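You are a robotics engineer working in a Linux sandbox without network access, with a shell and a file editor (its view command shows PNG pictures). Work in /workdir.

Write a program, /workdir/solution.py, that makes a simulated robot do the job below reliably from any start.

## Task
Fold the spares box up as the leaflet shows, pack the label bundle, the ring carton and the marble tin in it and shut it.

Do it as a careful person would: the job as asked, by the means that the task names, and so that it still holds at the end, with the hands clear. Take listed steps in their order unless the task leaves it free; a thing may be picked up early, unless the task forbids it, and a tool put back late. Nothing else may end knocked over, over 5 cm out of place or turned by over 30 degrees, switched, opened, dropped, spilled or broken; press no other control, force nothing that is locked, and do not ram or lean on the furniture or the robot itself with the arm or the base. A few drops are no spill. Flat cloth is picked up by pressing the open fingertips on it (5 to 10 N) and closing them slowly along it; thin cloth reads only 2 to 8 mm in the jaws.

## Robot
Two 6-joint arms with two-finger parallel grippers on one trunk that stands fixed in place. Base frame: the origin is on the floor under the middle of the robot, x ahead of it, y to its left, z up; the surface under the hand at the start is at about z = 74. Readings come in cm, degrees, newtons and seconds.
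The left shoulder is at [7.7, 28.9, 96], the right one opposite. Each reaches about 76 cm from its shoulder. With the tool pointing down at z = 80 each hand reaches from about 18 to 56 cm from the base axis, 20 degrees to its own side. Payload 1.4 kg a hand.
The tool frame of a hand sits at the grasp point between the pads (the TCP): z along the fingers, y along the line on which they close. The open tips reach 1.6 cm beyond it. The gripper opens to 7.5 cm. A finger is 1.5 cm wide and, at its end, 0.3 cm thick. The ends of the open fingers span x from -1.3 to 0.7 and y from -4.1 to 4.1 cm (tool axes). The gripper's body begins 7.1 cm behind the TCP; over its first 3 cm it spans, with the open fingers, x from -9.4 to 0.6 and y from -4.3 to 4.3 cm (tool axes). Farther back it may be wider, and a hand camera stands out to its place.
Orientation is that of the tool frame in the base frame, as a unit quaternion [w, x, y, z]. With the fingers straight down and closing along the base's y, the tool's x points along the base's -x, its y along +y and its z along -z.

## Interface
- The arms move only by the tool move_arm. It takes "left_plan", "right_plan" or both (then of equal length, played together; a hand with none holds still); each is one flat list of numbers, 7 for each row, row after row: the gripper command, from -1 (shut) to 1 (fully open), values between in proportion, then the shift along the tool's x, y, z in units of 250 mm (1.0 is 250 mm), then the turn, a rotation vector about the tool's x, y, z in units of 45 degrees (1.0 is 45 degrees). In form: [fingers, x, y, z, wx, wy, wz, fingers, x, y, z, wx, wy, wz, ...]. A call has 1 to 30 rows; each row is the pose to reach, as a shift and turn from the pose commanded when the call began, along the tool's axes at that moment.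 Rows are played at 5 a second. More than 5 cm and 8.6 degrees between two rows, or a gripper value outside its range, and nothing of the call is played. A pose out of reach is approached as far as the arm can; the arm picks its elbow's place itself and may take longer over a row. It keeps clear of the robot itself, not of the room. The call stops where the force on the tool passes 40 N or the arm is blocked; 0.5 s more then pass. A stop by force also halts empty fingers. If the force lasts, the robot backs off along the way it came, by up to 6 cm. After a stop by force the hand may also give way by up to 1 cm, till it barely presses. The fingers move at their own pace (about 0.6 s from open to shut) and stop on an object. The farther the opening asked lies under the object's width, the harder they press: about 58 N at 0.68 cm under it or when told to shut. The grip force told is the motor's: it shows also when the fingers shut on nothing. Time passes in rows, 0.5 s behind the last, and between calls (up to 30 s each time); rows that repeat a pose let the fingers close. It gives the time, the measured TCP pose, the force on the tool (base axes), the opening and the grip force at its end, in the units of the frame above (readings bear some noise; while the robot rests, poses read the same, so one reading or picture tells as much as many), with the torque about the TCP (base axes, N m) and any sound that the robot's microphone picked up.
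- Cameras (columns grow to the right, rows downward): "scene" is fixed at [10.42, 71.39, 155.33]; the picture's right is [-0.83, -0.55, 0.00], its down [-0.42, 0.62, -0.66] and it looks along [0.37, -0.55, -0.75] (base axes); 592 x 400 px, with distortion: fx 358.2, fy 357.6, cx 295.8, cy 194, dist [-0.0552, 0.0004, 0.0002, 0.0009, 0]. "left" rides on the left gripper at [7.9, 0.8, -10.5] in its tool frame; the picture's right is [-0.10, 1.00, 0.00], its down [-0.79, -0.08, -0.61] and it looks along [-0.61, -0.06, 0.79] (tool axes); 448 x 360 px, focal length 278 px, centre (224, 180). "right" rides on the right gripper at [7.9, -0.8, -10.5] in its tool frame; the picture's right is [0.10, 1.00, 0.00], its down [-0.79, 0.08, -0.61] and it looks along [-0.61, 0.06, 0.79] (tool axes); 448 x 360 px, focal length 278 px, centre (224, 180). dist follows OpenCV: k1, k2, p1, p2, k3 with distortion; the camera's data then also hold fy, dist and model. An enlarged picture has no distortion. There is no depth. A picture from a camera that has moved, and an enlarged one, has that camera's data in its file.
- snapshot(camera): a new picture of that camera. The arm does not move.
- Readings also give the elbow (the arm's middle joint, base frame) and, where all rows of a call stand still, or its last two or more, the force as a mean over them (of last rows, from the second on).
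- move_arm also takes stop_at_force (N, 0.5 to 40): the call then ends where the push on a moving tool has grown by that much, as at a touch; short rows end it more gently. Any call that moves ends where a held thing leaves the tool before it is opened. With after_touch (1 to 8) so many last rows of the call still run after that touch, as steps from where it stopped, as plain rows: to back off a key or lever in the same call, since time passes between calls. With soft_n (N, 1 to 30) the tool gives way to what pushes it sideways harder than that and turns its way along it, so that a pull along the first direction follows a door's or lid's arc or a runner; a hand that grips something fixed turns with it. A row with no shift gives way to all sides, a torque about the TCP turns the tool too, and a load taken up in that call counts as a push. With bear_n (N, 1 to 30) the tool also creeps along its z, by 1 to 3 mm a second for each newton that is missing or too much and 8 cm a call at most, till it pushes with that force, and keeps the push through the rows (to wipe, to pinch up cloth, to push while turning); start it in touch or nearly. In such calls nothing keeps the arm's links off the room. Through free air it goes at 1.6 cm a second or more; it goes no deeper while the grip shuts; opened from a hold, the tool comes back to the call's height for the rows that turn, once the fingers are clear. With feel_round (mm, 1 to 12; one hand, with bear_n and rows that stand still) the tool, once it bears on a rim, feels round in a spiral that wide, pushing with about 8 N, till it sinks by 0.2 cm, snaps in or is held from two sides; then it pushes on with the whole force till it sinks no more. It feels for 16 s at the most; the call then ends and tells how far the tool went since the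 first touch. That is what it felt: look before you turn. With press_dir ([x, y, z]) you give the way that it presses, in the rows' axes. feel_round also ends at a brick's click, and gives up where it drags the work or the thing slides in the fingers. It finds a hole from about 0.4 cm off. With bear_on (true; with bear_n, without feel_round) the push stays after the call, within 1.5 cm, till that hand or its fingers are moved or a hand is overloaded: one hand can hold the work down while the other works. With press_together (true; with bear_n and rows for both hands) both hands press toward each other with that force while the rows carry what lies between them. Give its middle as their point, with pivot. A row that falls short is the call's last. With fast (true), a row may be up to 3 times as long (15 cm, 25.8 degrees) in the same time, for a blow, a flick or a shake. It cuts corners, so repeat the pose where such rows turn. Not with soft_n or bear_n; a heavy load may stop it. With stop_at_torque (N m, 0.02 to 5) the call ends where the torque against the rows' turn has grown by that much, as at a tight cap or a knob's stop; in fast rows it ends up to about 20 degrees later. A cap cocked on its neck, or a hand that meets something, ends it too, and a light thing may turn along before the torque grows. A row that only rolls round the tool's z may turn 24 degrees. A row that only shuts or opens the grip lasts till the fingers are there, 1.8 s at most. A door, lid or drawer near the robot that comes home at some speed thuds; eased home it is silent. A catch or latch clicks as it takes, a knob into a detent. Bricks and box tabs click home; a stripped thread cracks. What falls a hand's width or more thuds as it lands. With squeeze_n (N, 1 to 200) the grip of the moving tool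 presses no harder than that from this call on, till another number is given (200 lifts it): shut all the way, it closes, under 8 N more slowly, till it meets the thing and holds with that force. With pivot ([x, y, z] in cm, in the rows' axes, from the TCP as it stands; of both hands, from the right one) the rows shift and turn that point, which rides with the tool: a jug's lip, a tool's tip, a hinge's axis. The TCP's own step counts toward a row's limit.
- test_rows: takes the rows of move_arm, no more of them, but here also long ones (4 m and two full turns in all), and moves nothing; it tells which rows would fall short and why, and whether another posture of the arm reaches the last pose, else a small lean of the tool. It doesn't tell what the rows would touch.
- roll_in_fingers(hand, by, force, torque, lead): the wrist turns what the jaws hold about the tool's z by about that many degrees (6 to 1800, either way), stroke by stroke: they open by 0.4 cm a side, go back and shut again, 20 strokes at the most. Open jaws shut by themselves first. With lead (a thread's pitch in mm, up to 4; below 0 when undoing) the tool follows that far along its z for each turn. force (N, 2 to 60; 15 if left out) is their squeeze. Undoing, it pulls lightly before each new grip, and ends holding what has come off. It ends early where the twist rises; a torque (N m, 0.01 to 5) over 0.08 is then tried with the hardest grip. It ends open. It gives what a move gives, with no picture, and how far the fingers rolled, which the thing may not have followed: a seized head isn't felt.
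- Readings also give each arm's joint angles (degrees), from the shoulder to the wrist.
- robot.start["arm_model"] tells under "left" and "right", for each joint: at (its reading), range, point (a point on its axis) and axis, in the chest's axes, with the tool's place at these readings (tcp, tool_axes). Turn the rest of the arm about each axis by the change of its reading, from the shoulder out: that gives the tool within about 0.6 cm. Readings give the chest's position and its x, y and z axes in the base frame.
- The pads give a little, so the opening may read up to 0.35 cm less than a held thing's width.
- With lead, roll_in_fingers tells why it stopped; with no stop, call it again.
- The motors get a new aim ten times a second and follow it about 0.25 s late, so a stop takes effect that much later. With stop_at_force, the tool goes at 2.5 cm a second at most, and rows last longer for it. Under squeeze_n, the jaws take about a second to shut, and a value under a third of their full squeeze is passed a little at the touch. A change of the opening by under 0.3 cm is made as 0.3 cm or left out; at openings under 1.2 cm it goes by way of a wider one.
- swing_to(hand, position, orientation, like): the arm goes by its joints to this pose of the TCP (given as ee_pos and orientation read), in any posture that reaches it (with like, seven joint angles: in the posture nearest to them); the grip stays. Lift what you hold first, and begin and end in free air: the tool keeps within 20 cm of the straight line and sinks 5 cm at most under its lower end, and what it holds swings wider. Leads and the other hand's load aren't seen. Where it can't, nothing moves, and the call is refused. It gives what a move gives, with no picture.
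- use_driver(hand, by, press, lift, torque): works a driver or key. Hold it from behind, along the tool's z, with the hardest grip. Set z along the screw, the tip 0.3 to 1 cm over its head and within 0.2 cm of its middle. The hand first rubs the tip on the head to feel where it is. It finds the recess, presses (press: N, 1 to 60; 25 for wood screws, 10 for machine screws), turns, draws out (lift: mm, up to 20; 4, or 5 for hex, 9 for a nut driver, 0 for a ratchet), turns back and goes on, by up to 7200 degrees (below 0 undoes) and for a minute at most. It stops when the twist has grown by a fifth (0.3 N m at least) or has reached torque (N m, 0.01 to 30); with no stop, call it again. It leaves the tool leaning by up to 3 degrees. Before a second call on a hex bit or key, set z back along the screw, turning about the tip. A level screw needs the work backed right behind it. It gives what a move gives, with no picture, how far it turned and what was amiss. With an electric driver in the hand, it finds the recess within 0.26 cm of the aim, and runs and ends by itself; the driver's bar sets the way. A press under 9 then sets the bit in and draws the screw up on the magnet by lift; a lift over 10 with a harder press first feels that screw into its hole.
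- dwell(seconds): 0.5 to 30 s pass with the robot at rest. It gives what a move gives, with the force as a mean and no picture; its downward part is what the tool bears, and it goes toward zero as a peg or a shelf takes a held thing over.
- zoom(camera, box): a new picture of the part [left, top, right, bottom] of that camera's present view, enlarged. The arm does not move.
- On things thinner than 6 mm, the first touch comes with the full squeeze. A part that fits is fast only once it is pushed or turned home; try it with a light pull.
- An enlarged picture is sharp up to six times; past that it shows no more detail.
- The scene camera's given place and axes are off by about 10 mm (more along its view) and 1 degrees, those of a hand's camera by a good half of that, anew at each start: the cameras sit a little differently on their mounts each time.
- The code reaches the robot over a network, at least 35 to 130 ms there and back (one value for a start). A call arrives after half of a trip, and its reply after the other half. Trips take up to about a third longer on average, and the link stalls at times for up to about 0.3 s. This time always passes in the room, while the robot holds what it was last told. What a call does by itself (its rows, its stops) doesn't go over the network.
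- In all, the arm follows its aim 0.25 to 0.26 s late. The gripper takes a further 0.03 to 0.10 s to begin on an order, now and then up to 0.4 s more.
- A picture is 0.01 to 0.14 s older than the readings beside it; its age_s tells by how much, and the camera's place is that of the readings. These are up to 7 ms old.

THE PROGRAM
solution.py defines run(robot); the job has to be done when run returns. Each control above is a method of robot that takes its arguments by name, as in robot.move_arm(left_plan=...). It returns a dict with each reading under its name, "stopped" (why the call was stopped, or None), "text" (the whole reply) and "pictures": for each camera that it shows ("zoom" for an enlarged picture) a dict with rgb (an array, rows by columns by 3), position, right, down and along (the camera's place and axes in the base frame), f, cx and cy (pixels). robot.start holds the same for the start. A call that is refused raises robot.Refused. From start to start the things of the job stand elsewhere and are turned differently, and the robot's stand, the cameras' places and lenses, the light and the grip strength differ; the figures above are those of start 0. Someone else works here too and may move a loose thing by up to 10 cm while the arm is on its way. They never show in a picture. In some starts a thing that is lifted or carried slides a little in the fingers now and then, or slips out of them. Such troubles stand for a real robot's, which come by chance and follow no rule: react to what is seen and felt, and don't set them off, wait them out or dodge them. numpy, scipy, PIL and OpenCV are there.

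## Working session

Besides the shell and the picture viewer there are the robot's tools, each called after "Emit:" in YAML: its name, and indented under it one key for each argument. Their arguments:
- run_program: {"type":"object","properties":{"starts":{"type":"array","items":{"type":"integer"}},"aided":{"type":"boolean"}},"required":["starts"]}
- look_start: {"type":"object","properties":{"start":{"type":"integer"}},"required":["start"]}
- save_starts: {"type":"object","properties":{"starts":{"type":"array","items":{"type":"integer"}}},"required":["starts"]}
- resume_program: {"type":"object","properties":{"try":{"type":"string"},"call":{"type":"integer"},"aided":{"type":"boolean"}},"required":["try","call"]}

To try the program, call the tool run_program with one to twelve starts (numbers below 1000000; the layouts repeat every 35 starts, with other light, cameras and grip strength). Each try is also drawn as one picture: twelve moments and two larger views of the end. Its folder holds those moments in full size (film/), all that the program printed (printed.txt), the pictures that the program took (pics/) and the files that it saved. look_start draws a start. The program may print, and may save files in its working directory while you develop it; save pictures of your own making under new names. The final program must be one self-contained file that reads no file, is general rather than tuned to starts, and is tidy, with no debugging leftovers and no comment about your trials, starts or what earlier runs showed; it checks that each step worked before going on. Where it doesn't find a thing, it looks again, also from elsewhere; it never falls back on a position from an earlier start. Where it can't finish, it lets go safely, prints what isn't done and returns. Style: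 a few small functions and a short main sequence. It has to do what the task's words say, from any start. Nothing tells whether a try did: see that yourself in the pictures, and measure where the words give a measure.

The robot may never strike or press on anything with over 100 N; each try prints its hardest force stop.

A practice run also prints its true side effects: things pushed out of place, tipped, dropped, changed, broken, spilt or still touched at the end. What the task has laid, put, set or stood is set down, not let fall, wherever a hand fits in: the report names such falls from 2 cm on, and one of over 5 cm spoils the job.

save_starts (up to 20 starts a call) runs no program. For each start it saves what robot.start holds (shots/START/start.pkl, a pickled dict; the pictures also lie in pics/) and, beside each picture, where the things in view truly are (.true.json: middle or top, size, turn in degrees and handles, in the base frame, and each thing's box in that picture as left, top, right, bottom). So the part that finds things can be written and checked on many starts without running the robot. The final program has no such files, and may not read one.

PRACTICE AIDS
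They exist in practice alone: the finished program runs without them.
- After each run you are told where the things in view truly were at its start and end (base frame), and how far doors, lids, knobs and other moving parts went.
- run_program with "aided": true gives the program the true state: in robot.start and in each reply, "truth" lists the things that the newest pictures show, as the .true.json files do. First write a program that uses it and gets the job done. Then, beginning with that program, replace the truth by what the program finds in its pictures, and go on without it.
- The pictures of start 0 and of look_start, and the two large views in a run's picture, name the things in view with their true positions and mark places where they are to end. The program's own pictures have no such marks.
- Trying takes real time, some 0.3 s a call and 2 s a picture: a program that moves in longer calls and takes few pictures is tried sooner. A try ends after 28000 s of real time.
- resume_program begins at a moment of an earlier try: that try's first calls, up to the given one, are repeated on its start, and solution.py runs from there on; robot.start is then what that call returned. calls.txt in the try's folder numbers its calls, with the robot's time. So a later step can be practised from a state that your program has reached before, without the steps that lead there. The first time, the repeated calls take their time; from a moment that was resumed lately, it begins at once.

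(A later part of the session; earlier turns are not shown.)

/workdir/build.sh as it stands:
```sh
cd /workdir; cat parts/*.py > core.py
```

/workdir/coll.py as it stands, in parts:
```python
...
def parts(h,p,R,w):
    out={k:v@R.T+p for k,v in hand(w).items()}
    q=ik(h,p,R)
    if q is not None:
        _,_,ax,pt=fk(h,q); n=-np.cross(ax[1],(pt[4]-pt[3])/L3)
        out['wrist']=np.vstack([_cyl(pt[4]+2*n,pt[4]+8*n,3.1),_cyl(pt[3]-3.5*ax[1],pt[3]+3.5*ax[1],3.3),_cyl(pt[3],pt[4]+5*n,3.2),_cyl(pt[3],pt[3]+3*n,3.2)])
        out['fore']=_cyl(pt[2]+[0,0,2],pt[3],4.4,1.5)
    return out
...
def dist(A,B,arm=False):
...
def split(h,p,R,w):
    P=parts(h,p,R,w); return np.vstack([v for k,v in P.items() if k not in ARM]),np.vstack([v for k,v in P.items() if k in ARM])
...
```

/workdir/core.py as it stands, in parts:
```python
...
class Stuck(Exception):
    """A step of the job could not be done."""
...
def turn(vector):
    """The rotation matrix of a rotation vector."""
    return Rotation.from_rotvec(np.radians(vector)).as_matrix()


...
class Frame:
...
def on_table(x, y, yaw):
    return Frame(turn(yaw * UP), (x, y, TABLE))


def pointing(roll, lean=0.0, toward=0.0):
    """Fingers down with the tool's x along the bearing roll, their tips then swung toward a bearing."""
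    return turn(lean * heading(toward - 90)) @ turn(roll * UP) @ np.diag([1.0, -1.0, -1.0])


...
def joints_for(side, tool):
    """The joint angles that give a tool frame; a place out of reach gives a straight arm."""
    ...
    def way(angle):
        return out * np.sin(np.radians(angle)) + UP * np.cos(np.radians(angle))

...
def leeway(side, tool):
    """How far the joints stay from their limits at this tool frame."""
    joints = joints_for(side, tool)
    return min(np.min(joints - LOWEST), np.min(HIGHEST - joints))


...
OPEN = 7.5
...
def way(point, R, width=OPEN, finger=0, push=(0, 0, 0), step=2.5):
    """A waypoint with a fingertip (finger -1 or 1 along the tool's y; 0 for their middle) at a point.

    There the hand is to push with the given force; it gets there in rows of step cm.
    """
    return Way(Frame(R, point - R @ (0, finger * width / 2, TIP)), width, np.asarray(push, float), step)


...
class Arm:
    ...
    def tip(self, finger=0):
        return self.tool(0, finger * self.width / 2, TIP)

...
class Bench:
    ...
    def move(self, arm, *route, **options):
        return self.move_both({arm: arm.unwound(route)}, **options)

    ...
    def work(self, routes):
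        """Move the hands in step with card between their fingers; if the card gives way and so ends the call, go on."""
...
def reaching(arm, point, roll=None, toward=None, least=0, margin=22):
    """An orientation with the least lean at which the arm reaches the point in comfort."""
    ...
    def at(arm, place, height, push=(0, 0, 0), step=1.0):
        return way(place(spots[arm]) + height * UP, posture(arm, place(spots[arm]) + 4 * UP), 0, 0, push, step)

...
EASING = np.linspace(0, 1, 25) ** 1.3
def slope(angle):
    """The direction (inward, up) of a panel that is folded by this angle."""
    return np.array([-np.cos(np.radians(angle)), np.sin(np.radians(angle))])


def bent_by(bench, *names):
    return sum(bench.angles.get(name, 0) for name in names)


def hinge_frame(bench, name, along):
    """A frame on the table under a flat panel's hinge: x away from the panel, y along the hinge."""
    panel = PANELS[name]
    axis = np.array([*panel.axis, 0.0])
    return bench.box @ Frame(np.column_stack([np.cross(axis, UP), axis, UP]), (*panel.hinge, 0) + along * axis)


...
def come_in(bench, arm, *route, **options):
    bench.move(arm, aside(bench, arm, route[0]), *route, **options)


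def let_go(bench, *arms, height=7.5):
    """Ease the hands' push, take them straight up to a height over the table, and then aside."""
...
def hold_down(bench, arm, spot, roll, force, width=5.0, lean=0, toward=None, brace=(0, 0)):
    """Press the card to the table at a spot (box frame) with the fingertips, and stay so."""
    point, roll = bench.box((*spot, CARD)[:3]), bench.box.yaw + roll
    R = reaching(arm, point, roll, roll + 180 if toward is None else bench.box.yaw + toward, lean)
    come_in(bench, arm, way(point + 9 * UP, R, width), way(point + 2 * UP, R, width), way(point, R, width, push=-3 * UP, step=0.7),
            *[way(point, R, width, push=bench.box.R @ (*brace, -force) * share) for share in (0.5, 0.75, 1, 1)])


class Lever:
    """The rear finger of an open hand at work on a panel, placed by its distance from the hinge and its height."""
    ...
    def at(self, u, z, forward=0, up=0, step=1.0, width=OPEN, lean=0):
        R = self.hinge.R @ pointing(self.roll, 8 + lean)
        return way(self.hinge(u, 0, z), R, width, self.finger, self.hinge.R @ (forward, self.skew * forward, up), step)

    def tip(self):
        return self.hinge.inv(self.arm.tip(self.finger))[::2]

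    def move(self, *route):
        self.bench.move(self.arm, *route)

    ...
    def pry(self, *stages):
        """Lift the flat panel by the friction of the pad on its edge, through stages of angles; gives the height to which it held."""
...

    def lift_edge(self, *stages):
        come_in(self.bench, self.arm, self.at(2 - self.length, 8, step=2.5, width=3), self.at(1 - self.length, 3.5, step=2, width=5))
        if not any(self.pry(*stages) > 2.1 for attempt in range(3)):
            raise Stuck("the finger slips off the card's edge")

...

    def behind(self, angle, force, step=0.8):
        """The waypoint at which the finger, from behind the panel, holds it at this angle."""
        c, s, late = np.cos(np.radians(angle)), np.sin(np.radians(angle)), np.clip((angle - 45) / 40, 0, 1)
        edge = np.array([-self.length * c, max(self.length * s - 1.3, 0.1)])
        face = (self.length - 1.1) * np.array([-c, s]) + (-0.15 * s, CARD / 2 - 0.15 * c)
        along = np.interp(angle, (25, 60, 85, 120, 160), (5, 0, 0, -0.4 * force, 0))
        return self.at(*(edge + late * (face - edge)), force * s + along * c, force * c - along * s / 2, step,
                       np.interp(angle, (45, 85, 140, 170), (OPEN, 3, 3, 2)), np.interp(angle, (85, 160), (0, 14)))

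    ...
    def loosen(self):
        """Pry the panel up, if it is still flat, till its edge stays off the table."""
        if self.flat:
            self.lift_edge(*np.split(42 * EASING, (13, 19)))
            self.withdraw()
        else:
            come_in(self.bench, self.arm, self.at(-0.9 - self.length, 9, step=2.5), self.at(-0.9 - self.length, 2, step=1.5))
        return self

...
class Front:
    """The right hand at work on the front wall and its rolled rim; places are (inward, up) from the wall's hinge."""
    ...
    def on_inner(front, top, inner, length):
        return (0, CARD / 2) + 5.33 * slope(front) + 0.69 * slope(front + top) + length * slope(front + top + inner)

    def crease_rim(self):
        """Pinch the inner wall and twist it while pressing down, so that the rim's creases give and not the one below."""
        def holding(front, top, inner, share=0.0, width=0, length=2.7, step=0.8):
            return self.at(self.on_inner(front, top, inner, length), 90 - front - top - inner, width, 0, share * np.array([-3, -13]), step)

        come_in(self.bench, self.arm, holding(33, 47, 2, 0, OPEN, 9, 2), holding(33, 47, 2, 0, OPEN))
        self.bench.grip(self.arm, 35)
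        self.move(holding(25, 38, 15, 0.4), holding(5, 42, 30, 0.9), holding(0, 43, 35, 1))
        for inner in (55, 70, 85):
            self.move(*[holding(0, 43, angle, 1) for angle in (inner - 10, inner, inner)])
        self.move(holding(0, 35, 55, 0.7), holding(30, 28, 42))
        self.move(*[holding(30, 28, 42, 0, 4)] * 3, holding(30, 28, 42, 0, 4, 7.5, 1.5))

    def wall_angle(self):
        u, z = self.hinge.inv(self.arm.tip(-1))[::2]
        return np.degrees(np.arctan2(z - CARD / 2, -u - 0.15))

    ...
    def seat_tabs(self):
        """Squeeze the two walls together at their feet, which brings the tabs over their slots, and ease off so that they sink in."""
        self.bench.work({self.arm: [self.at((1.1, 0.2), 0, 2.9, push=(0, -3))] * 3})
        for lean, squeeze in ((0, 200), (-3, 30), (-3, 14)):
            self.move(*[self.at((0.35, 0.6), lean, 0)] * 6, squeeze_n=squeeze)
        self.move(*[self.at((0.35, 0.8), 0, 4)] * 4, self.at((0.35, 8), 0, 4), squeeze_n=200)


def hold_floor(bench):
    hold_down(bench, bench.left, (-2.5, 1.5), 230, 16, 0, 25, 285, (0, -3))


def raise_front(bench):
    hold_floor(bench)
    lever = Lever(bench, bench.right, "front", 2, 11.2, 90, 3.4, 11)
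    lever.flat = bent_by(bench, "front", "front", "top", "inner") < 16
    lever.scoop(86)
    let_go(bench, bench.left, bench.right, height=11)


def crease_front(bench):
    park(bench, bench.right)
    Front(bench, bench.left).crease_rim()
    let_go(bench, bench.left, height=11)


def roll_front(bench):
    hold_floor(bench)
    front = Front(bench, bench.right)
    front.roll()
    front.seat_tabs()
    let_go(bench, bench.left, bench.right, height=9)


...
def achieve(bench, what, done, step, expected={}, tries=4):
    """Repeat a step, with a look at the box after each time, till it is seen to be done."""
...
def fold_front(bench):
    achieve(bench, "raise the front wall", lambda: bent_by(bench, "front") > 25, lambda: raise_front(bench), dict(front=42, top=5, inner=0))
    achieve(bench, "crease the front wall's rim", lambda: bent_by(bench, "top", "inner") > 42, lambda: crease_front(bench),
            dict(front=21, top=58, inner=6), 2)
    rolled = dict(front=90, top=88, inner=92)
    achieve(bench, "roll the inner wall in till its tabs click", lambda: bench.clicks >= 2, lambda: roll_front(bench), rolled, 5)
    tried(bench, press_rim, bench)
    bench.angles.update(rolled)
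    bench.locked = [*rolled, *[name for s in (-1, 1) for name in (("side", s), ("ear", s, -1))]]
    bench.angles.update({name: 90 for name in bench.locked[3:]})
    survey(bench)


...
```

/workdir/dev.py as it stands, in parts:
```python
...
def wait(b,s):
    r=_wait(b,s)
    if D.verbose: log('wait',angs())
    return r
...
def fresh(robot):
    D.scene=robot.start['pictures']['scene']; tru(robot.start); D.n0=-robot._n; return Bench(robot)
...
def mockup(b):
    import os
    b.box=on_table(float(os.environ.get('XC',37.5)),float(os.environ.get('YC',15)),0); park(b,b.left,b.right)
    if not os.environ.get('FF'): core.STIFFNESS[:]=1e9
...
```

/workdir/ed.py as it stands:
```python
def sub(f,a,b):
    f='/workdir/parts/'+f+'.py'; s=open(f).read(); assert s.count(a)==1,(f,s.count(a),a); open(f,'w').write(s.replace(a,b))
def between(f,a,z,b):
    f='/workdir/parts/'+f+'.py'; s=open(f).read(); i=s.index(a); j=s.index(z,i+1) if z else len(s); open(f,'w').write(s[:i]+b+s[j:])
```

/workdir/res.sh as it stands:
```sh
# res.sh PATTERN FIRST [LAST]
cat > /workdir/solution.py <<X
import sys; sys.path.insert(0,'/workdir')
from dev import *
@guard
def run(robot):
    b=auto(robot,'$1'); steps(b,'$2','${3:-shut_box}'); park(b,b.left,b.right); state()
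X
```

```bash
cd /workdir; cat parts/1_geo.py | sed -n 1,140p; sed -n 1,60p parts/4_cal.py; cat mock.py coll.py
```

```text
"""Fold the spares box as its leaflet shows, pack the three things in it and shut it.

Lengths are in cm, angles in degrees, forces in N. The box frame has its origin under the middle
of the box's floor, x across the box and y toward the lid.
"""
from collections import namedtuple

import cv2
import numpy as np
from scipy.optimize import least_squares
from scipy.spatial.transform import Rotation

TABLE = 74.0
UP = np.array([0.0, 0.0, 1.0])


class Stuck(Exception):
    """A step of the job could not be done."""


# ---------------------------------------------------------------- frames

def turn(vector):
    """The rotation matrix of a rotation vector."""
    return Rotation.from_rotvec(np.radians(vector)).as_matrix()


def turned(matrix):
    """The rotation vector of a rotation matrix."""
    return np.degrees(Rotation.from_matrix(matrix).as_rotvec())


def heading(angle):
    return np.array([np.cos(np.radians(angle)), np.sin(np.radians(angle)), 0.0])


def bearing(vector):
    return np.degrees(np.arctan2(vector[1], vector[0]))


def wrap(angle):
    return (angle + 180) % 360 - 180


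class Frame:
    """A rigid motion; call it to map points."""

    def __init__(self, R=np.eye(3), t=(0, 0, 0)):
        self.R, self.t = np.asarray(R, float), np.asarray(t, float)

    def __call__(self, *point):
        return np.asarray(point[0] if len(point) == 1 else point, float) @ self.R.T + self.t

    def __matmul__(self, other):
        return Frame(self.R @ other.R, self(other.t))

    @property
    def inv(self):
        return Frame(self.R.T, -self.R.T @ self.t)

    @property
    def yaw(self):
        return bearing(self.R[:, 0])

    def toward(self, other, share):
        return Frame(self.R @ turn(share * turned(self.R.T @ other.R)), self.t + share * (other.t - self.t))


def on_table(x, y, yaw):
    return Frame(turn(yaw * UP), (x, y, TABLE))


def pointing(roll, lean=0.0, toward=0.0):
    """Fingers down with the tool's x along the bearing roll, their tips then swung toward a bearing."""
    return turn(lean * heading(toward - 90)) @ turn(roll * UP) @ np.diag([1.0, -1.0, -1.0])


# ---------------------------------------------------------------- the arms' geometry

SHOULDER = {"left": np.array([6.0, 30.0, 96.0]), "right": np.array([6.0, -30.0, 96.0])}
UPPER_ARM, FOREARM, WRIST, CRANK = 26.4, 25.22, 7.39, 13.76
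HAND = np.array([4.43, 0.0, 16.63])
LOWEST = np.array([-140, -88, 22, -88, -88, -118])
HIGHEST = np.array([140, 118, 175, 88, 88, 118])
HAND_CORNERS = np.array([(x, s * y, z) for s in (-1, 1) for x, y, z in (
    (0.6, 4, 1.6), (0.6, 6.2, -4), (-9.2, 6.2, -4), (-9.2, 6.2, -7), (0.6, 6.2, -7), (9.5, 2, -10.5))])
CHEST = (16.6, 88)


def joints_for(side, tool):
    """The joint angles that give a tool frame; a place out of reach gives a straight arm."""
    wrist = tool(-HAND) - SHOULDER[side]
    swing = bearing(wrist)
    out, along = heading(swing), tool.R[:, 2]
    pitch = np.arctan2(along @ out, along[2]) % (2 * np.pi)
    r, z = wrist @ out - 2.0 - WRIST * np.sin(pitch), wrist[2] - WRIST * np.cos(pitch)
    elbow = np.arccos(np.clip((r * r + z * z - UPPER_ARM ** 2 - FOREARM ** 2) / (2 * UPPER_ARM * FOREARM), -1, 1))
    lift = np.arctan2(r, z) - np.arctan2(FOREARM * np.sin(elbow), UPPER_ARM + FOREARM * np.cos(elbow))
    normal = out * np.cos(pitch) - UP * np.sin(pitch)
    roll = np.arctan2(np.cross(normal, tool.R[:, 0]) @ along, normal @ tool.R[:, 0])
    tilt = np.arcsin(np.clip(along @ heading(swing + 90), -1, 1))
    return np.degrees([0, lift, elbow, pitch - lift - elbow, tilt, roll]) + [swing, 0, CRANK, -CRANK, 0, 0]


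def chain(side, joints):
    """The tool frame at these joint angles, each joint's axis and a point on it."""
    out, across = heading(joints[0]), heading(joints[0] + 90)
    pitch, (tilt, roll) = sum(joints[1:4]), np.radians(joints[4:])

    def way(angle):
        return out * np.sin(np.radians(angle)) + UP * np.cos(np.radians(angle))

    links = [SHOULDER[side], 2.0 * out, UPPER_ARM * way(joints[1]), FOREARM * way(joints[1] + joints[2] - CRANK),
             WRIST * way(pitch), np.zeros(3)]
    points, normal = np.cumsum(links, axis=0), way(pitch + 90)
    z = way(pitch) * np.cos(tilt) + across * np.sin(tilt)
    x = normal * np.cos(roll) + np.cross(z, normal) * np.sin(roll)
    R = np.column_stack([x, np.cross(z, x), z])
    return Frame(R, points[-1] + R @ HAND), np.array([UP, across, across, across, -normal, z]), points


def leeway(side, tool):
    """How far the joints stay from their limits at this tool frame."""
    joints = joints_for(side, tool)
    return min(np.min(joints - LOWEST), np.min(HIGHEST - joints))


def clear_of_chest(tool):
    """The tool frame, moved forward as far as the robot needs to keep the hand off its chest."""
    corners = tool(HAND_CORNERS)
    return Frame(t=(np.max(CHEST[0] - corners[corners[:, 2] < CHEST[1], 0], initial=0), 0, 0)) @ tool


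# ---------------------------------------------------------------- finding the blank and gauging the arms

FINGERTIPS = np.array([[0.55, -3.97, 1.4], [0.55, 3.97, 1.4]])
PARKED = {"left": (31, 39, 91), "right": (31, -34, 91)}
GAUGE_VIEWS = {
    "left": [(50, 22, 81, 165, 30, -100), (33, 32, 81, 140, 35, 110), (31, 35, 84, 100, 25, -40), (31, 7, 84, 85, 30, -70),
             (32, -2, 84, 125, 25, 40), (30, 15, 81, 200, 35, -140), (35, 18, 81, 245, 25, 60), (44, 35, 87, 270, 15, 110)],
    "right": [(49, -16, 88, 245, 25, 100), (42, 1, 82, 295, 25, 130), (30, -5, 80, 320, 35, 110), (29, -8, 83, 275, 25, 70),
              (36, -13, 83, 225, 25, 60), (34, 2, 82, 240, 30, 0), (40, 14, 80, 220, 30, 100), (31, 9, 85, 155, 10, 40)],
}


def park(bench, *arms):
    """Take the hands up and then back to their own sides."""
    routes = {}
    for arm in arms:
        tool, place = arm.goal.tool, np.array(PARKED[arm.side])
        routes[arm] = [way(np.r_[tool(0, 0, TIP)[:2], max(tool.t[2], 86)], tool.R, arm.goal.width),
                       way(place, pointing(bearing(place - SHOULDER[arm.side]) + 180), step=3)]
    bench.move_both(routes)


def sight(bench, arm, picture, sweep):
    """Where the picture of the flat blank puts the arm's camera in the box frame, and how firmly; None if unclear."""
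    rough, frames = aim_camera(picture, bench.box.inv @ arm.camera, sweep), folded({})
    x, information, matched = fit_edges(picture, lambda x: (nudged(rough, x), frames), [2] * 3 + [4] * 3, (14, 8, 5, 3, 3))
    if len(matched) < 60:
        return None
    doubt = np.linalg.inv(information + 1e-3 * np.eye(6)) + np.diag([0.08] * 3 + [0.15] * 3) ** 2
    return arm.joints, nudged(rough, x), np.linalg.cholesky(np.linalg.inv(doubt)).T


def solve_flaws(bench, arm, sights, pictures, box_spread):
    """Fit the arm's flaws and the box's place to these sights; gives the number of sights that agree."""
    tips = fingertip_pixels(pictures) if len(pictures) > 5 else None
    spread = np.r_[FLAW_SPREAD, box_spread * np.array([1, 1, 2])]

    def box_at(x):
        return on_table(*(bench.box.t[:2] + x[16:18]), bench.box.yaw + x[18])

    def misses(x):
        mount, parts = nudged(arm.mount, x[6:12]), []
        for joints, seen, weight in sights:
            camera = box_at(x).inv @ true_tool(arm.side, joints, x) @ mount
            parts.append(weight @ np.r_[camera.t - seen.t, turned(camera.R @ seen.R.T)])
        if tips is not None:
            parts.append(1.5 * (pixels(pictures[0], mount.inv(FINGERTIPS)) - tips).ravel())
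        return np.concatenate(parts + [x / spread])

    x = np.r_[arm.flaws, 0, 0, 0]
    for loss in ("soft_l1", "cauchy"):
        x = least_squares(misses, x, loss=loss, f_scale=1.5, x_scale=spread, ftol=1e-3).x
    agreeing = np.sum(np.abs(misses(x)[:6 * len(sights)]).reshape(-1, 6).max(1) < 8)
    arm.flaws, bench.box = x[:16], box_at(x)
    arm.goal = arm.goal._replace(tool=arm.tool)
    return agreeing


def gauge(bench, arm, box_spread):
    """Look at the flat blank from many sides to learn where the hand truly is; tells whether enough views agree."""
"""kinematic stand-in for the robot: checks reach, row sizes, hand-hand, hand-chest and hand-table clearance"""
import sys,pickle,json,os,glob,importlib.util,numpy as np
from scipy.spatial.transform import Rotation as Rot
sys.path.insert(0,'/workdir')
from kin import *; import coll
class Refused(Exception): pass
class Mock:
    Refused=Refused
    def __init__(s,n,start=None):
        s.start=start or pickle.load(open(f'/workdir/shots/{n}/start.pkl','rb')); s.pics=pickle.load(open(f'/workdir/shots/{n}/start.pkl','rb'))['pictures']
        T={}
        for f in glob.glob(f'/workdir/shots/{n}/pics/*.true.json'):
            t=json.load(open(f)); T.update({x['name']:x for x in (t if isinstance(t,list) else t['things'])})
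        s.start['truth']=list(T.values()); s._n=0; s.P={}; s.w={}
        for h in BASE:
            q=s.start[h+'_orientation']; s.P[h]=(np.array(s.start[h+'_ee_pos']),Rot.from_quat([*q[1:],q[0]]).as_matrix()); s.w[h]=s.start[h+'_gripper_width']
    def reply(s):
        r={k:v for k,v in s.start.items()}; r['text']=''; r['stopped']=None
        for h in BASE:
            q=Rot.from_matrix(s.P[h][1]).as_quat(); r[h+'_ee_pos']=list(s.P[h][0]); r[h+'_orientation']=[q[3],*q[:3]]; r[h+'_gripper_width']=s.w[h]
        return r
    def move_arm(s,left_plan=None,right_plan=None,**kw):
        s._n+=1; pl={h:np.reshape(v,(-1,7)) for h,v in (('left',left_plan),('right',right_plan)) if v is not None}
        P0=dict(s.P); bad={}
        def note(k,v,*a):
            if k not in bad or v<bad[k][0]: bad[k]=(round(float(v),1),*a)
        n=len(next(iter(pl.values())))
        for i in range(n):
            for h,v in pl.items():
                p0,R0=P0[h]; p=p0+R0@v[i,1:4]*25; R=R0@Rot.from_rotvec(v[i,4:]*np.pi/4).as_matrix()
                if np.linalg.norm(p-s.P[h][0])>5.001 or np.degrees(Rot.from_matrix(s.P[h][1].T@R).magnitude())>8.6: note('STEP '+h,-1,i)
                s.P[h]=(p,R); s.w[h]=(v[i,0]+1)*3.75
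                m=margin(h,p,R)
                if m<2: note('limit '+h,m,i,np.round(p,0),None if ik(h,p,R) is None else ik(h,p,R).round())
            if i%2 and i<n-1: continue
            A={h:coll.parts(h,*s.P[h],s.w[h]) for h in BASE}
            d=coll.dist(A['left'],A['right'],bool(os.environ.get('FF')))
            if d[0]<float(os.environ.get("GAP",1.2)): note('hands',d[0],i,*d[1:])
            for h in pl:
                for k,X in A[h].items():
                    if k[0]!='f' or k=='fore':
                        if X[:,2].min()<75.5 and not os.environ.get("FF"): note('table '+h,X[:,2].min()-74,i,k)
                    Y=X[(abs(X[:,1])<42)&(X[:,2]>83)&(X[:,2]<93)]
                    if len(Y) and Y[:,0].min()<16.2 and k!='fore': note('chest '+h,Y[:,0].min(),i,k,Y[Y[:,0].argmin()].round())
        for k,v in bad.items(): print('call',s._n,k,*v)
        return s.reply()
    def snapshot(s,camera): s._n+=1; r=s.reply(); r['pictures']={camera:s.pics[camera]}; return r
    def zoom(s,camera,box): return s.snapshot(camera)
    def dwell(s,seconds): s._n+=1; return s.reply()
if __name__=='__main__':
    os.makedirs('/workdir/tmp',exist_ok=True); os.chdir('/workdir/tmp')
    for n in sys.argv[1:]:
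        sp=importlib.util.spec_from_file_location('solution','/workdir/solution.py'); m=importlib.util.module_from_spec(sp); sp.loader.exec_module(m)
        r=Mock(int(n)); m.run(r); print('start',n,'calls',r._n)
import numpy as np
from kin import *
from scipy.spatial import cKDTree
def _box(x,y,z,d=0.7):
    g=[np.linspace(a,b,max(2,int((b-a)/d)+2)) for a,b in (x,y,z)]
    return np.stack(np.meshgrid(*g),-1).reshape(-1,3)
def _cyl(a,b,r,d=0.8):
    a,b=np.array(a,float),np.array(b,float); z=(b-a)/np.linalg.norm(b-a); x=np.cross(z,[0.3,0.5,0.81]); x/=np.linalg.norm(x); y=np.cross(z,x)
    t=np.linspace(0,2*np.pi,int(6.3*r/d)+3,endpoint=False); s=np.linspace(0,1,int(np.linalg.norm(b-a)/d)+2)
    return (a+s[:,None,None]*(b-a)+r*(np.cos(t)[None,:,None]*x+np.sin(t)[None,:,None]*y)).reshape(-1,3)
H=[0,1,2.5,4.5,6,7,7.6]; XB=[-.7,-1.9,-3.2,-5,-7,-9.6,-9.6]; TH=[.25,.42,.7,1.5,2.1,2.4,2.4]
def finger(w,s):
    P=[]
    for h in np.linspace(0,7.6,20):
        xs=np.linspace(np.interp(h,H,XB),0.6,int((0.6-np.interp(h,H,XB))/0.5)+2)
        for y in (0,np.interp(h,H,TH)): P+=[(x,s*(w/2+y),1.6-h) for x in xs]
    return np.array(P)
_c={}
def hand(w):
    w=round(w*4)/4
    if w not in _c: _c[w]=dict(fp=finger(w,1),fm=finger(w,-1),body=np.vstack([_box((-9.5,.6),(-4.3,4.3),(-8.7,-7.1)),_box((-9.6,.6),(-2.4-w/2,2.4+w/2),(-7.1,-6)),_cyl((-4.43,0,-8.7),(-4.43,0,-18.5),2.9),_box((-9.5,-7.3),(-1.7,1.7),(-11,-8.7))]),
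        cam=np.vstack([_box((7.2,10.2),(-2,2),(-13.4,-10.4)),_cyl((-1.5,0,-12),(8,0,-12),.5)]))
    return _c[w]
def parts(h,p,R,w):
    out={k:v@R.T+p for k,v in hand(w).items()}
    q=ik(h,p,R)
    if q is not None:
        _,_,ax,pt=fk(h,q); n=-np.cross(ax[1],(pt[4]-pt[3])/L3)
        out['wrist']=np.vstack([_cyl(pt[4]+2*n,pt[4]+8*n,3.1),_cyl(pt[3]-3.5*ax[1],pt[3]+3.5*ax[1],3.3),_cyl(pt[3],pt[4]+5*n,3.2),_cyl(pt[3],pt[3]+3*n,3.2)])
        out['fore']=_cyl(pt[2]+[0,0,2],pt[3],4.4,1.5)
    return out
ARM=('wrist','fore'); PAD=2.0
def dist(A,B,arm=False):
    best=(99,)
    for k,a in A.items():
        t=cKDTree(a)
        for l,b in B.items():
            if arm and not (k in ARM or l in ARM): continue
            d=t.query(b,distance_upper_bound=best[0]+PAD+.1)[0].min()-PAD*(k in ARM or l in ARM)
            if d<best[0]: best=(d,k,l)
    return best
def split(h,p,R,w):
    P=parts(h,p,R,w); return np.vstack([v for k,v in P.items() if k not in ARM]),np.vstack([v for k,v in P.items() if k in ARM])
def trees(L):
    return [cKDTree(np.unique((np.vstack([x[i] for x in L])/.5).round(),axis=0)*.5) for i in (0,1)]
def gap(T,X,top=6,arm=False):
    return min(top,*[T[i].query(X[j][::3],distance_upper_bound=top+PAD)[0].min()-PAD*(i or j) for i in (0,1) for j in (0,1) if i or j or not arm])
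```

```bash
cd /workdir; sh build.sh; cat > t33.py <<'E'
from core import *
import coll
np.set_printoptions(precision=0,suppress=True,linewidth=200)
class B: pass
b=B(); b.box=on_table(37.5,15,0); b.angles={}
L=bench_left=None
class A: side='left'
pt=b.box(-2.5,1.5,.27); Rl=reaching(A,pt,230,285,25); Lw=way(pt,Rl,0).tool
PL=coll.parts('left',Lw.t,Lw.R,0)
for along in (2,0,-2):
  h=hinge_frame(b,'front',along)
  for side in (-12,0,12,20):
    out=[]
    for lean in (0,-10,-20,-30,-40):
        R=h.R@turn((0,-lean,0))@pointing(90,side,-90); t=way(h(-5.33,0,.4),R,0).tool
        j=joints_for('right',t); out.append('%3.0f/%4.1f'%(leeway('right',t),coll.dist(PL,coll.parts('right',t.t,t.R,0))[0]))
    print(along,side,*out,j)
E
python3 t33.py; sed -n 60,134p parts/4_cal.py
```

```text
    """Look at the flat blank from many sides to learn where the hand truly is; tells whether enough views agree."""
    sights, pictures, agreeing = [], [], 0
    for view in GAUGE_VIEWS[arm.side]:
        bench.move(arm, way(np.array(view[:3]), pointing(*view[3:])))
        pictures.append(bench.look(arm))
        seen = sight(bench, arm, pictures[-1], 10 if len(sights) < 3 else 5)
        if seen:
            sights.append(seen)
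            agreeing = solve_flaws(bench, arm, sights, pictures, box_spread)
    park(bench, arm)
    return agreeing >= 5


def reaching(arm, point, roll=None, toward=None, least=0, margin=22):
    """An orientation with the least lean at which the arm reaches the point in comfort."""
    outward = bearing(point - SHOULDER[arm.side])
    for lean in range(least, 50, 3):
        R = pointing(outward + 180 if roll is None else roll, lean, outward if toward is None else toward)
        if joints_for(arm.side, Frame(t=-arm.flaws[12:15]) @ way(point, R).tool)[2] > LOWEST[2] + margin:
            break
    return R


def view_blank(bench, arm, box_spread=2.5):
    """Look down on the flat blank; tells whether it lies about where expected."""
    point = bench.box(-3, 9, 17) if arm.side == "left" else bench.box(-3, -15, 15)
    point[0] = max(point[0], 31)
    bench.move(arm, way(point, reaching(arm, point, margin=35), step=3))
    picture = bench.look(arm)
    seen = sight(bench, arm, picture, 10)
    return seen is not None and solve_flaws(bench, arm, [seen], [picture], box_spread) == 1


def find_blank(bench):
    pictures = bench.robot.start["pictures"]
    for attempt in range(3):
        guesses = [search_blank(picture, stated_camera(picture)) for picture in pictures.values()]
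        for bench.box, score in sorted(guesses, key=lambda guess: -guess[1]):
            if score > 0.3 and abs(bench.box.yaw) < 70 and view_blank(bench, bench.left):
                return
        bench.move(bench.left, way(np.array([34 + 5 * attempt, 26 - 12 * attempt, 96]), pointing(180)))
        pictures = {camera: bench.picture(camera) for camera in ("scene", "left")}
    raise Stuck("the box's blank wasn't found")


def slide(bench, spots, start, target, posture=reaching, press=7):
    """Slide something from one frame to another under the shut fingers, which press on spots of it (its own frame)."""
    places = [start.toward(target, share) for share in np.linspace(0, 1, 6)]

    def at(arm, place, height, push=(0, 0, 0), step=1.0):
        return way(place(spots[arm]) + height * UP, posture(arm, place(spots[arm]) + 4 * UP), 0, 0, push, step)

    bench.move_both({arm: [at(arm, start, 7, step=3), at(arm, start, 2, step=2), at(arm, start, 0, -4 * UP, 0.7)] for arm in spots})
    routes = {}
    for arm, spot in spots.items():
        level, shift = arm.tip()[2] - start(spot)[2], target(spot) - start(spot)
        push = press * (0.6 * shift / max(np.linalg.norm(shift), 1.0) - UP)
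        routes[arm] = [at(arm, start, level, -press * UP)] + [at(arm, place, level, push) for place in places + places[-1:] * 2]
    bench.move_both(routes, in_step=True)
    bench.move_both({arm: [Way(arm.tool, 0, -2 * UP, 1), Way(Frame(t=8 * UP) @ arm.tool, 0, np.zeros(3), 2)] for arm in spots})


def lay_out(bench, target):
    """Bring the flat blank to where both hands can work on it."""
    for attempt in range(4):
        if np.linalg.norm((bench.box.t - target.t) * (1, 0.5, 0)) < 0.8 and abs(bench.box.yaw - target.yaw) < 2.5:
            return
        slide(bench, {arm: (np.clip(1.2 * (32 - bench.box(0, y, 0)[0]), 0, 7.5), y, 0)
                      for arm, y in ((bench.left, 18), (bench.right, -16.3))}, bench.box, target)
        bench.box = target
        park(bench, bench.right)
        if not view_blank(bench, bench.left):
            raise Stuck("the blank was lost from sight")

Traceback (most recent call last):
  File "/workdir/t33.py", line 8, in <module>
    pt=b.box(-2.5,1.5,.27); Rl=reaching(A,pt,230,285,25); Lw=way(pt,Rl,0).tool
                               ~~~~~~~~^^^^^^^^^^^^^^^^^
  File "/workdir/core.py", line 666, in reaching
    if joints_for(arm.side, Frame(t=-arm.flaws[12:15]) @ way(point, R).tool)[2] > LOWEST[2] + margin:
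                                     ^^^^^^^^^
AttributeError: type object 'A' has no attribute 'flaws'
```

```bash
cd /workdir; sed -i "s/class A: side='left'/class A: side='left'; flaws=np.zeros(16)/" t33.py; python3 t33.py
```

```text
2 -12  20/ 9.2   1/ 6.6 -12/ 3.8 -18/ 1.2 -25/ 1.1 [ 49.  93.  14. 113. -15.  58.]
2 0  37/ 9.2  23/ 6.7   3/ 4.2 -13/ 2.8 -20/ 2.9 [ 52.  91.  14. 108. -23.  59.]
2 12  52/ 9.0  38/ 6.2  22/ 2.8  -1/-0.4 -16/ 2.5 [ 56.  91.  14. 104. -32.  59.]
2 20  62/ 7.4  48/ 4.8  32/ 2.2  14/-1.4 -12/ 0.3 [ 58.  91.  14. 100. -38.  59.]
0 -12  14/ 9.3  -8/ 6.9 -12/ 4.3 -18/ 2.3 -24/ 1.8 [ 47.  93.  14. 112. -16.  57.]
0 0  34/ 9.2  19/ 6.7  -8/ 4.2 -13/ 2.8 -20/ 2.9 [ 50.  91.  14. 108. -24.  58.]
0 12  50/ 9.3  36/ 7.2  19/ 4.2  -8/ 4.7 -15/ 2.6 [ 54.  91.  14. 103. -33.  58.]
0 20  60/ 8.8  46/ 6.3  31/ 2.9  11/-0.3 -11/ 2.0 [ 56.  91.  14.  99. -38.  57.]
-2 -12  -8/ 9.9  -8/ 7.7 -12/ 5.6 -18/ 3.8 -24/ 2.9 [ 46.  93.  14. 112. -17.  56.]
-2 0  30/ 9.2  13/ 6.7  -8/ 4.3 -12/ 2.9 -19/ 3.0 [ 49.  91.  14. 107. -25.  56.]
-2 12  48/ 9.3  33/ 7.1  15/ 5.1  -8/ 4.6 -14/ 3.4 [ 52.  91.  14. 102. -33.  56.]
-2 20  59/ 9.5  45/ 7.4  29/ 4.2   5/ 1.2 -10/ 2.5 [ 54.  90.  14.  98. -39.  55.]
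```

```bash
cd /workdir; sed -n '/CK fold_ears/,$p' runs/114_start17/log.txt | cut -c1-150 | sed -n 71,84p; for s in 0 1 2 10 12; do echo == $s; sed -n '/CK fold_ears/,$p' runs/114_start$s/log.txt | cut -c1-130 | grep -E "pry|raise_wal|survey" | head -8; done; grep -B3 -A1 SOUND runs/114_start*/log.txt | cut -c9-150 | head -40
```

```text
247 roll r -2.5,-6.3,4.2 e-0.5,-0.2,-1.0 F3,1,-2 w5.2 iw=43 wt=64 fw=79
248 roll r -2.6,-6.9,1.4 e-0.6,-0.9,-2.4 F-1,-1,1 w4.9 fw=87 iw=64 wt=80 lfe=89 ls=89 rs=89
249 roll r -2.8,-7.2,0.4 e-0.8,-0.9,-2.5 F-2,-1,1 w4.2 fw=89 wt=92
250 roll r -2.8,-7.1,0.7 e-0.8,-0.4,-1.6 F-3,-1,2 w3.2 iw=66 wt=93
251 roll r -2.6,-7.1,0.7 e-0.6,0.3,-1.0 F-4,-5,2 w2.2 [38.4,15.3 1] iw=77 wt=87
252 square_up r -2.7,-7.6,0.8 e-0.7,-0.0,-0.2 F-3,-5,1 w0.8 [38.5,15.3 1] fw=90 iw=109 wt=71
253 square_up r -2.7,-7.6,0.8 e-0.7,-0.0,-0.2 F-5,-9,1 w0.9 iw=106 wt=74 rfe=90
254 square_up r -2.6,-7.6,1.0 e-0.6,-0.0,-0.0 F-6,-10,1 w0.9 [38.5,15.3 2 T1] 
SOUND heard: click, click
255 square_up r -2.1,-7.5,7.7 e-0.1,0.1,-0.3 F-0,0,-2 w4.0 [38.5,15.3 2] wt=81 iw=98
256 let_go l -2.9,13.5,9.4 e-0.3,0.0,-0.2 F2,0,-0 w0.0 r -2.5,-17.1,9.3 e-0.2,-0.1,-0.1 F3,4,0 w4.0 
259 survey m620 38.4,14.9,1.0 front=90(-2) top=81(-3) inner=98(-4)
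261 come_in l -0.2,-7.4,6.3 e-0.2,0.0,-0.2 F-1,-0,1 w5.0 
262 latch_fro l -0.8,-7.1,4.6 e-0.8,0.3,-1.1 F-2,-1,32 w5.0 wt=92 iw=88
== 0
252 pry r -2.5,-14.2,3.8 e-0.5,0.3,0.2 F-0,-12,1 w7.5 iw=13 wt=14 fw=5
253 pry r -2.2,-7.0,7.4 e-0.2,6.2,1.6 F-0,-1,-2 w7.5 fw=-0 wt=28 iw=-1
254 pry r -2.0,-7.8,4.7 e0.0,0.1,-0.3 F-3,-5,0 w7.5 
255 pry r -2.2,-16.4,2.7 e-0.2,-0.1,-0.4 F5,3,-2 w7.5 
257 raise_wal r -1.9,-7.1,8.2 e0.1,0.2,-0.1 F-4,-5,0 w0.0 [38.9,15.0 3] iw=6 wt=45 fw=79
258 raise_wal r -1.7,-16.4,9.1 e0.3,0.5,0.1 F-1,1,-2 w0.0 iw=2 wt=29 fw=37
262 survey m673 38.4,15.7,3.3 front=37(-0) top=29(-3) inner=2(-0)
276 survey m962 38.4,15.9,3.3 front=21(+0) top=59(-1) inner=4(+1)
== 1
201 pry r -2.4,-13.8,4.1 e-0.4,0.4,0.3 F-1,-12,0 w7.5 iw=13 wt=14 fw=6
202 pry r -2.3,-7.0,7.3 e-0.3,5.9,1.4 F-1,-1,-3 w7.5 fw=1 wt=21 iw=-1
203 pry r -2.1,-7.9,4.8 e-0.1,-0.0,-0.2 F-4,-4,1 w7.5 
204 pry r -2.3,-16.1,2.9 e-0.3,-0.1,-0.2 F4,2,-2 w7.5 
206 raise_wal r -2.0,-7.1,8.3 e0.0,0.2,0.0 F-2,-5,2 w0.0 iw=6 wt=38 fw=79 ls=80 lfe=87 rfe=88
207 raise_wal r -1.8,-16.6,9.1 e0.2,0.3,0.1 F-0,0,-1 w0.0 iw=1 wt=23 lfe=80 fw=37 rfe=86
211 survey m814 37.8,15.2,2.3 inner=1(+1) top=23(+2) front=37(-1)
225 survey m897 38.0,15.0,1.3 inner=5(+1) top=59(-1) front=21(+0)
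== 2
213 pry r -2.3,-14.0,3.9 e-0.3,0.4,0.4 F0,-11,0 w7.5 iw=13 wt=14 fw=6
214 pry r -2.1,-7.1,7.4 e-0.1,6.0,1.6 F-0,-1,-0 w7.5 fw=-0 wt=24 iw=-1
215 pry r -2.0,-8.0,4.7 e0.0,-0.1,-0.3 F-4,-5,-0 w7.5 
216 pry r -2.3,-16.3,2.8 e-0.3,-0.1,-0.2 F4,3,-1 w7.5 
218 raise_wal r -2.0,-7.3,8.2 e-0.0,0.1,-0.1 F-3,-5,0 w0.0 iw=6 wt=42 fw=78 ls=80 lfe=87 rfe=87
219 raise_wal r -1.7,-16.6,9.0 e0.3,0.3,0.0 F-1,0,-1 w0.0 [38.3,15.1 2] iw=2 wt=25 fw=36 lfe=79 rfe=84
223 survey m660 38.4,15.1,2.3 front=36(+0) inner=2(-6) top=25(+3)
237 survey m856 38.4,15.3,2.3 front=21(+0) inner=6(+0) top=59(-1)
== 10
304 pry r -2.3,-13.7,4.2 e-0.3,0.5,0.5 F0,-11,0 w7.5 iw=14 wt=14 fw=7
305 pry r -1.6,-6.2,7.8 e0.4,6.7,1.8 F-0,-1,-1 w7.5 fw=1 wt=-0 iw=-0
306 pry r -2.2,-6.9,4.8 e-0.2,0.0,-0.2 F-4,-4,1 w7.5 
307 pry r -2.0,-16.2,2.7 e0.0,-0.2,-0.4 F4,3,-1 w7.5 [37.7,15.1 3] 
309 raise_wal r -2.3,-6.4,8.5 e-0.3,0.9,0.2 F-4,-3,-0 w0.0 
310 raise_wal r -1.6,-16.6,9.1 e0.4,0.3,0.1 F-1,-0,-2 w0.0 [37.8,15.1 3] 
314 survey m460 38.8,14.8,3.3 front=1(+0) inner=-0(+0) top=-0(-2)
321 pry r -2.2,-13.5,4.3 e-0.2,0.5,0.5 F0,-12,1 w7.5 iw=14 wt=16 fw=7
== 12
212 pry r -2.1,-13.8,4.4 e-0.1,0.4,0.5 F1,-11,0 w7.5 iw=14 wt=15 fw=6
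213 pry r -2.0,-7.9,7.6 e0.0,5.0,1.4 F-1,-4,0 w7.5 iw=13 wt=87
214 pry r -2.1,-8.9,4.7 e-0.1,-0.2,-0.3 F-4,-5,0 w7.5 fw=-0 wt=42 iw=1
215 pry r -2.2,-15.8,2.9 e-0.2,0.1,-0.2 F4,3,-2 w7.5 iw=-1 wt=32
217 raise_wal r -2.2,-6.3,8.4 e-0.2,1.0,0.1 F-3,-3,-0 w0.0 iw=1 wt=42
218 raise_wal r -1.8,-16.4,9.2 e0.2,0.5,0.2 F-1,1,-2 w0.0 [38.8,15.5 3] 
222 survey m637 38.2,14.8,3.3 inner=1(-1) front=0(+7) top=42(-17)
226 raise_wal r -2.3,-6.2,8.4 e-0.3,1.1,0.1 F-4,-3,1 w0.0 
_start0/log.txt-309 square_up r -2.8,-7.8,0.8 e-0.8,-0.2,-0.2 F-3,-4,2 w0.8 [38.8,15.4 3] fw=90 iw=109 wt=71 ls=88 rs=88
_start0/log.txt-310 square_up r -2.8,-7.8,0.7 e-0.8,-0.3,-0.3 F-6,-9,1 w0.9 [38.9,15.4 3] iw=106 wt=75 rfe=90
_start0/log.txt-311 square_up r -2.7,-7.8,0.8 e-0.7,-0.3,-0.2 F-6,-10,1 w0.9 
_start0/log.txt:SOUND heard: click, click
_start0/log.txt-312 square_up r -2.0,-7.6,7.6 e-0.0,-0.0,-0.4 F0,0,-2 w4.0 wt=80 iw=99

_start17/log.txt-252 square_up r -2.7,-7.6,0.8 e-0.7,-0.0,-0.2 F-3,-5,1 w0.8 [38.5,15.3 1] fw=90 iw=109 wt=71
_start17/log.txt-253 square_up r -2.7,-7.6,0.8 e-0.7,-0.0,-0.2 F-5,-9,1 w0.9 iw=106 wt=74 rfe=90
_start17/log.txt-254 square_up r -2.6,-7.6,1.0 e-0.6,-0.0,-0.0 F-6,-10,1 w0.9 [38.5,15.3 2 T1] 
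_start17/log.txt:SOUND heard: click, click
_start17/log.txt-255 square_up r -2.1,-7.5,7.7 e-0.1,0.1,-0.3 F-0,0,-2 w4.0 [38.5,15.3 2] wt=81 iw=98

_start2/log.txt-272 square_up r -2.9,-7.9,0.8 e-0.9,-0.3,-0.2 F-5,-9,0 w0.9 iw=105 wt=75
_start2/log.txt-273 square_up r -2.9,-7.9,1.0 e-0.9,-0.3,-0.0 F-6,-10,1 w0.9 [38.4,15.1 1 T1] 
_start2/log.txt-STUCK stopped in row 2 (left hand): the force on the tool passed its limit at 40 N (the readings are from after the stop); the
_start2/log.txt:SOUND heard: click, click
_start2/log.txt-275 recover l -3.0,1.3,11.7 e-0.3,-0.0,-0.3 F1,1,-1 w0.0 r -2.8,-8.2,12.3 e-0.1,-0.1,0.3 F-1,-1,-1 w2.7 [38.4,15.1 1] wt=80 iw
```

```bash
cd /workdir; cat ed.py; python3 - <<'E'
from ed import *
between('5_fold','    def lift_edge(self, *stages):','    def behind(self, angle','''    def lift_edge(self, stages, tries=3):
        come_in(self.bench, self.arm, self.at(2 - self.length, 8, step=2.5, width=3), self.at(1 - self.length, 3.5, step=2, width=5))
        if not any(self.pry(*stages) > 2.1 for attempt in range(tries)):
            raise Stuck("the finger slips off the card's edge")

    def arch(self):
        """Lift the edge of a panel of several strips into an arch, and push it on till the crease at the arch's crown gives."""
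        self.lift_edge([17 * EASING[::2]], 1)
        u, z = self.tip()
        for rise in (0.2, 0.6, 1.0, 1.4):
            self.move(*[self.at(u + rise, z + rise, self.grip + 0.5, -2)] * 5)
            if self.tip()[0] > u + rise + 1.8:
                break
        self.move(self.at(*self.tip() - (1, 0.5)), self.at(-2 - self.length, 3))

''')
sub('5_fold','self.lift_edge(*np.split(42 * EASING, (13, 19)))','self.lift_edge(np.split(42 * EASING, (13, 19)))')
between('5_fold','    def crease_rim(self):','    def wall_angle(self):','''    def crease_rim(self):
        """Raise the wall with the shut fingers till the ears stop it, lay its rim over, and let both spring back."""
        def raising(front, radius, force=4, step=0.8):
            return self.at(radius * slope(front), 50, 0, 0, force * slope(front + 100), step)

        def laying(top, force=6, step=0.8):
            return self.at(self.on_inner(91, top, 0, np.interp(top, (0, 60), (2.5, 3.3))), 50, 0, 0, force * slope(top + 170), step)

        come_in(self.bench, self.arm, self.at((-14, 8), 50, 0, step=2.5), self.at((-13, 0.6), 50, 0, step=1.5), self.at((-10, 0.6), 50, 0))
        self.move(self.at((-7.5, 1), 50, 0, push=(3, 1)), *map(raising, (20, 35, 50, 65, 78), (6.3, 6.4, 6.9, 7.5, 8)))
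        self.move(*map(laying, (0, 15, 30, 45, 60)))
        self.move(*map(laying, (75, 90, 100, 110, 110, 110)))
        self.bench.wait(1)
        self.move(*[laying(top, 0, 1.2) for top in (85, 60, 30, 0)], *[raising(front, 8.2, 0, 1.2) for front in (70, 50)], raising(35, 11, 0, 2))

''')
between('5_fold','        self.bench.work({self.arm: [self.at((1.1, 0.2)','def roll_front(bench):','''        self.bench.work({self.arm: [self.at((1.1, 0.2), 0, 2.9, push=(0, -3))] * 3})
        for squeeze in (200, 14):
            self.move(*[self.at((0.35, 0.6), 0, 0)] * 6, squeeze_n=squeeze)
        self.move(*[self.at((0.35, 0.8), 0, 2)] * 3, *[self.at((0, 0.8), 0, OPEN)] * 4, squeeze_n=200)
        self.bench.work({self.arm: [self.at((0, 11), 0, OPEN)]})


def hold_floor(bench):
    hold_down(bench, bench.left, (-2.5, 1.5), 230, 16, 0, 25, 285, (0, -3))


def front_edge(bench):
    """How high the inner wall's edge stands over the table."""
    return Front.on_inner(*[bent_by(bench, name) for name in ("front", "top", "inner")], 5.2)[1]


def loosen_front(bench):
    hold_floor(bench)
    Lever(bench, bench.right, "front", 2, 11.2, 90, 3.4, 13).arch()
    let_go(bench, bench.left, bench.right, height=9)


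def crease_front(bench):
    hold_floor(bench)
    Front(bench, bench.right).crease_rim()
    let_go(bench, bench.left, bench.right, height=9)


''')
between('8_job','    achieve(bench, "raise the front wall"','    rolled = dict','''    achieve(bench, "loosen the front wall", lambda: front_edge(bench) > 1.9, lambda: loosen_front(bench), dict(front=0, top=35, inner=0), 5)
    achieve(bench, "crease the front wall's rim", lambda: bent_by(bench, "front") > 15 and bent_by(bench, "top", "inner") > 42,
            lambda: crease_front(bench), dict(front=50, top=53, inner=4))
''')
E
sh build.sh; cat > solution.py <<'E'
import sys; sys.path.insert(0,'/workdir')
from dev import *
@guard
def run(robot):
    b=fresh(robot); mockup(b); b.angles={}
    for f in (crease_front,roll_front): f(b); print(f.__name__,robot._n)
E
GAP=2 python3 mock.py 17; tail -3 tmp/log.txt; FF=1 GAP=2 python3 mock.py 17
```

```text
def sub(f,a,b):
    f='/workdir/parts/'+f+'.py'; s=open(f).read(); assert s.count(a)==1,(f,s.count(a),a); open(f,'w').write(s.replace(a,b))
def between(f,a,z,b):
    f='/workdir/parts/'+f+'.py'; s=open(f).read(); i=s.index(a); j=s.index(z,i+1) if z else len(s); open(f,'w').write(s[:i]+b+s[j:])
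crease_front 9
roll_front 26
start 17 calls 26
24 seat_tabs r -2.0,-7.9,0.8 e0.0,0.0,0.0 F1,1,-0 w7.5 
25 seat_tabs r -2.0,-7.9,11.0 e0.0,0.0,0.0 F1,1,-0 w7.5 
26 let_go l -2.3,13.5,9.6 e0.0,0.0,0.0 F0,0,-0 w0.0 r -2.0,-17.0,11.0 e0.0,0.0,0.0 F1,1,-0 w7.5 
crease_front 9
roll_front 26
start 17 calls 26
```

```bash
cd /workdir; sh res.sh '114_*/ck_fold_ears.pkl' fold_front fold_front
```

```text
(no output)
```

Emit:
resume_program:
  try: "114_start1"
  call: 194
  aided: true

```text
start 1: the program ran to its end; ended at 604 s after 62 calls; force stops 0; side effects: none; picture: runs/118_start1/film.png
truly, at the start (base frame, cm): spares box middle [31.5, 5.2, 74.1], turned 32.0 degrees; label bundle middle [40.5, -20.3, 74.9], turned 73.0 degrees; spares box inside top [31.4, 5.3, 74.3], turned 32.0 degrees; ring carton middle [61.9, -9.5, 75.0], turned 106.0 degrees; marble tin middle [31.5, -22.4, 75.0], turned 92.0 degrees; spindle gear middle [33.9, -33.5, 77.5], turned -90.0 degrees; spares box inner wall middle [40.4, -8.7, 74.1], turned to -0.0 degrees (shut 90.0, open 0.0); spares box left front ear middle [26.4, -10.5, 74.1], turned to -0.0 degrees (shut 90.0, open 0.0); spares box back wall middle [25.9, 14.1, 74.1], turned to -0.0 degrees (shut 90.0, open 0.0); spares box wall top middle [38.8, -6.3, 74.1], turned to -0.0 degrees (shut 90.0, open 0.0); spindle gear middle [42.4, -33.5, 77.5], turned -90.0 degrees; spares box left side middle [20.7, -1.7, 74.1], turned to 0.0 degrees (shut 90.0, open 0.0); spares box front wall middle [37.2, -3.7, 74.1], turned to -0.0 degrees (shut 90.0, open 0.0); spares box lid middle [20.5, 22.6, 74.1], turned to -0.0 degrees (shut 90.0, open 0.0); spares box right side middle [42.4, 12.1, 74.1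], turned to 0.0 degrees (shut 90.0, open 0.0); spares box right back ear middle [36.7, 20.9, 74.1], turned to 0.0 degrees (shut 90.0, open 0.0)
truly, at the end (base frame, cm): spares box middle [39.5, 14.9, 74.2], turned 1.0 degrees; label bundle middle [40.5, -20.3, 74.9], turned 73.0 degrees; spares box inside top [39.5, 15.1, 74.3], turned 1.0 degrees; ring carton middle [56.3, -11.7, 75.0], turned 104.0 degrees; marble tin middle [31.5, -22.4, 75.0], turned 92.0 degrees; spares box inner wall middle [39.8, -0.4, 77.4], turned to 0.1 degrees (shut 90.0, open 0.0); spares box wall top middle [39.8, 1.5, 75.2], turned to 41.3 degrees (shut 90.0, open 0.0); spares box left front ear middle [32.0, 6.3, 77.1], turned to 71.8 degrees (shut 90.0, open 0.0); spares box front wall middle [39.7, 4.4, 74.5], turned to 8.3 degrees (shut 90.0, open 0.0); spares box lid middle [39.0, 35.6, 74.2], turned to -0.0 degrees (shut 90.0, open 0.0); spares box right front ear middle [47.2, 7.3, 77.1], turned to 85.5 degrees (shut 90.0, open 0.0); spares box back wall middle [39.2, 25.5, 74.2], turned to 0.0 degrees (shut 90.0, open 0.0); spares box left back ear middle [31.8, 22.2, 77.1], turned to 91.7 degrees (shut 90.0, open 0.0); spares box right back ear middle [46.8, 22.6, 77.1], turned to 92.1 degrees (shut 90.0, open 0.0); spares box left lid wing middle [27.2, 35.6, 74.2], turned to 0.1 degrees (shut 90.0, open 0.0); spares box lid flap middle [38.8, 45.1, 74.2], turned to 0.0 degrees (shut 90.0, open 0.0)
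truly, parts that move: spares box inner wall turns from 90 (shut) to 0 (open) degrees: -0 at the start, -0 to 14.9 on the way, 0.1 at the end; spares box left front ear turns from 90 (shut) to 0 (open) degrees: -0 at the start, -0 to 80.4 on the way, 71.8 at the end; spares box back wall turns from 90 (shut) to 0 (open) degrees: -0 at the start, -0 to -0 on the way, 0 at the end; spares box wall top turns from 90 (shut) to 0 (open) degrees: -0 at the start, -0 to 61.9 on the way, 41.3 at the end; spares box left side turns from 90 (shut) to 0 (open) degrees: 0 at the start, 0 to 84.7 on the way, 84.3 at the end; spares box front wall turns from 90 (shut) to 0 (open) degrees: -0 at the start, -0 to 8.3 on the way, 8.3 at the end; spares box lid turns from 90 (shut) to 0 (open) degrees: -0 at the start, -0 to -0 on the way, -0 at the end; spares box right side turns from 90 (shut) to 0 (open) degrees: 0 at the start, 0 to 84 on the way, 83.9 at the end
```

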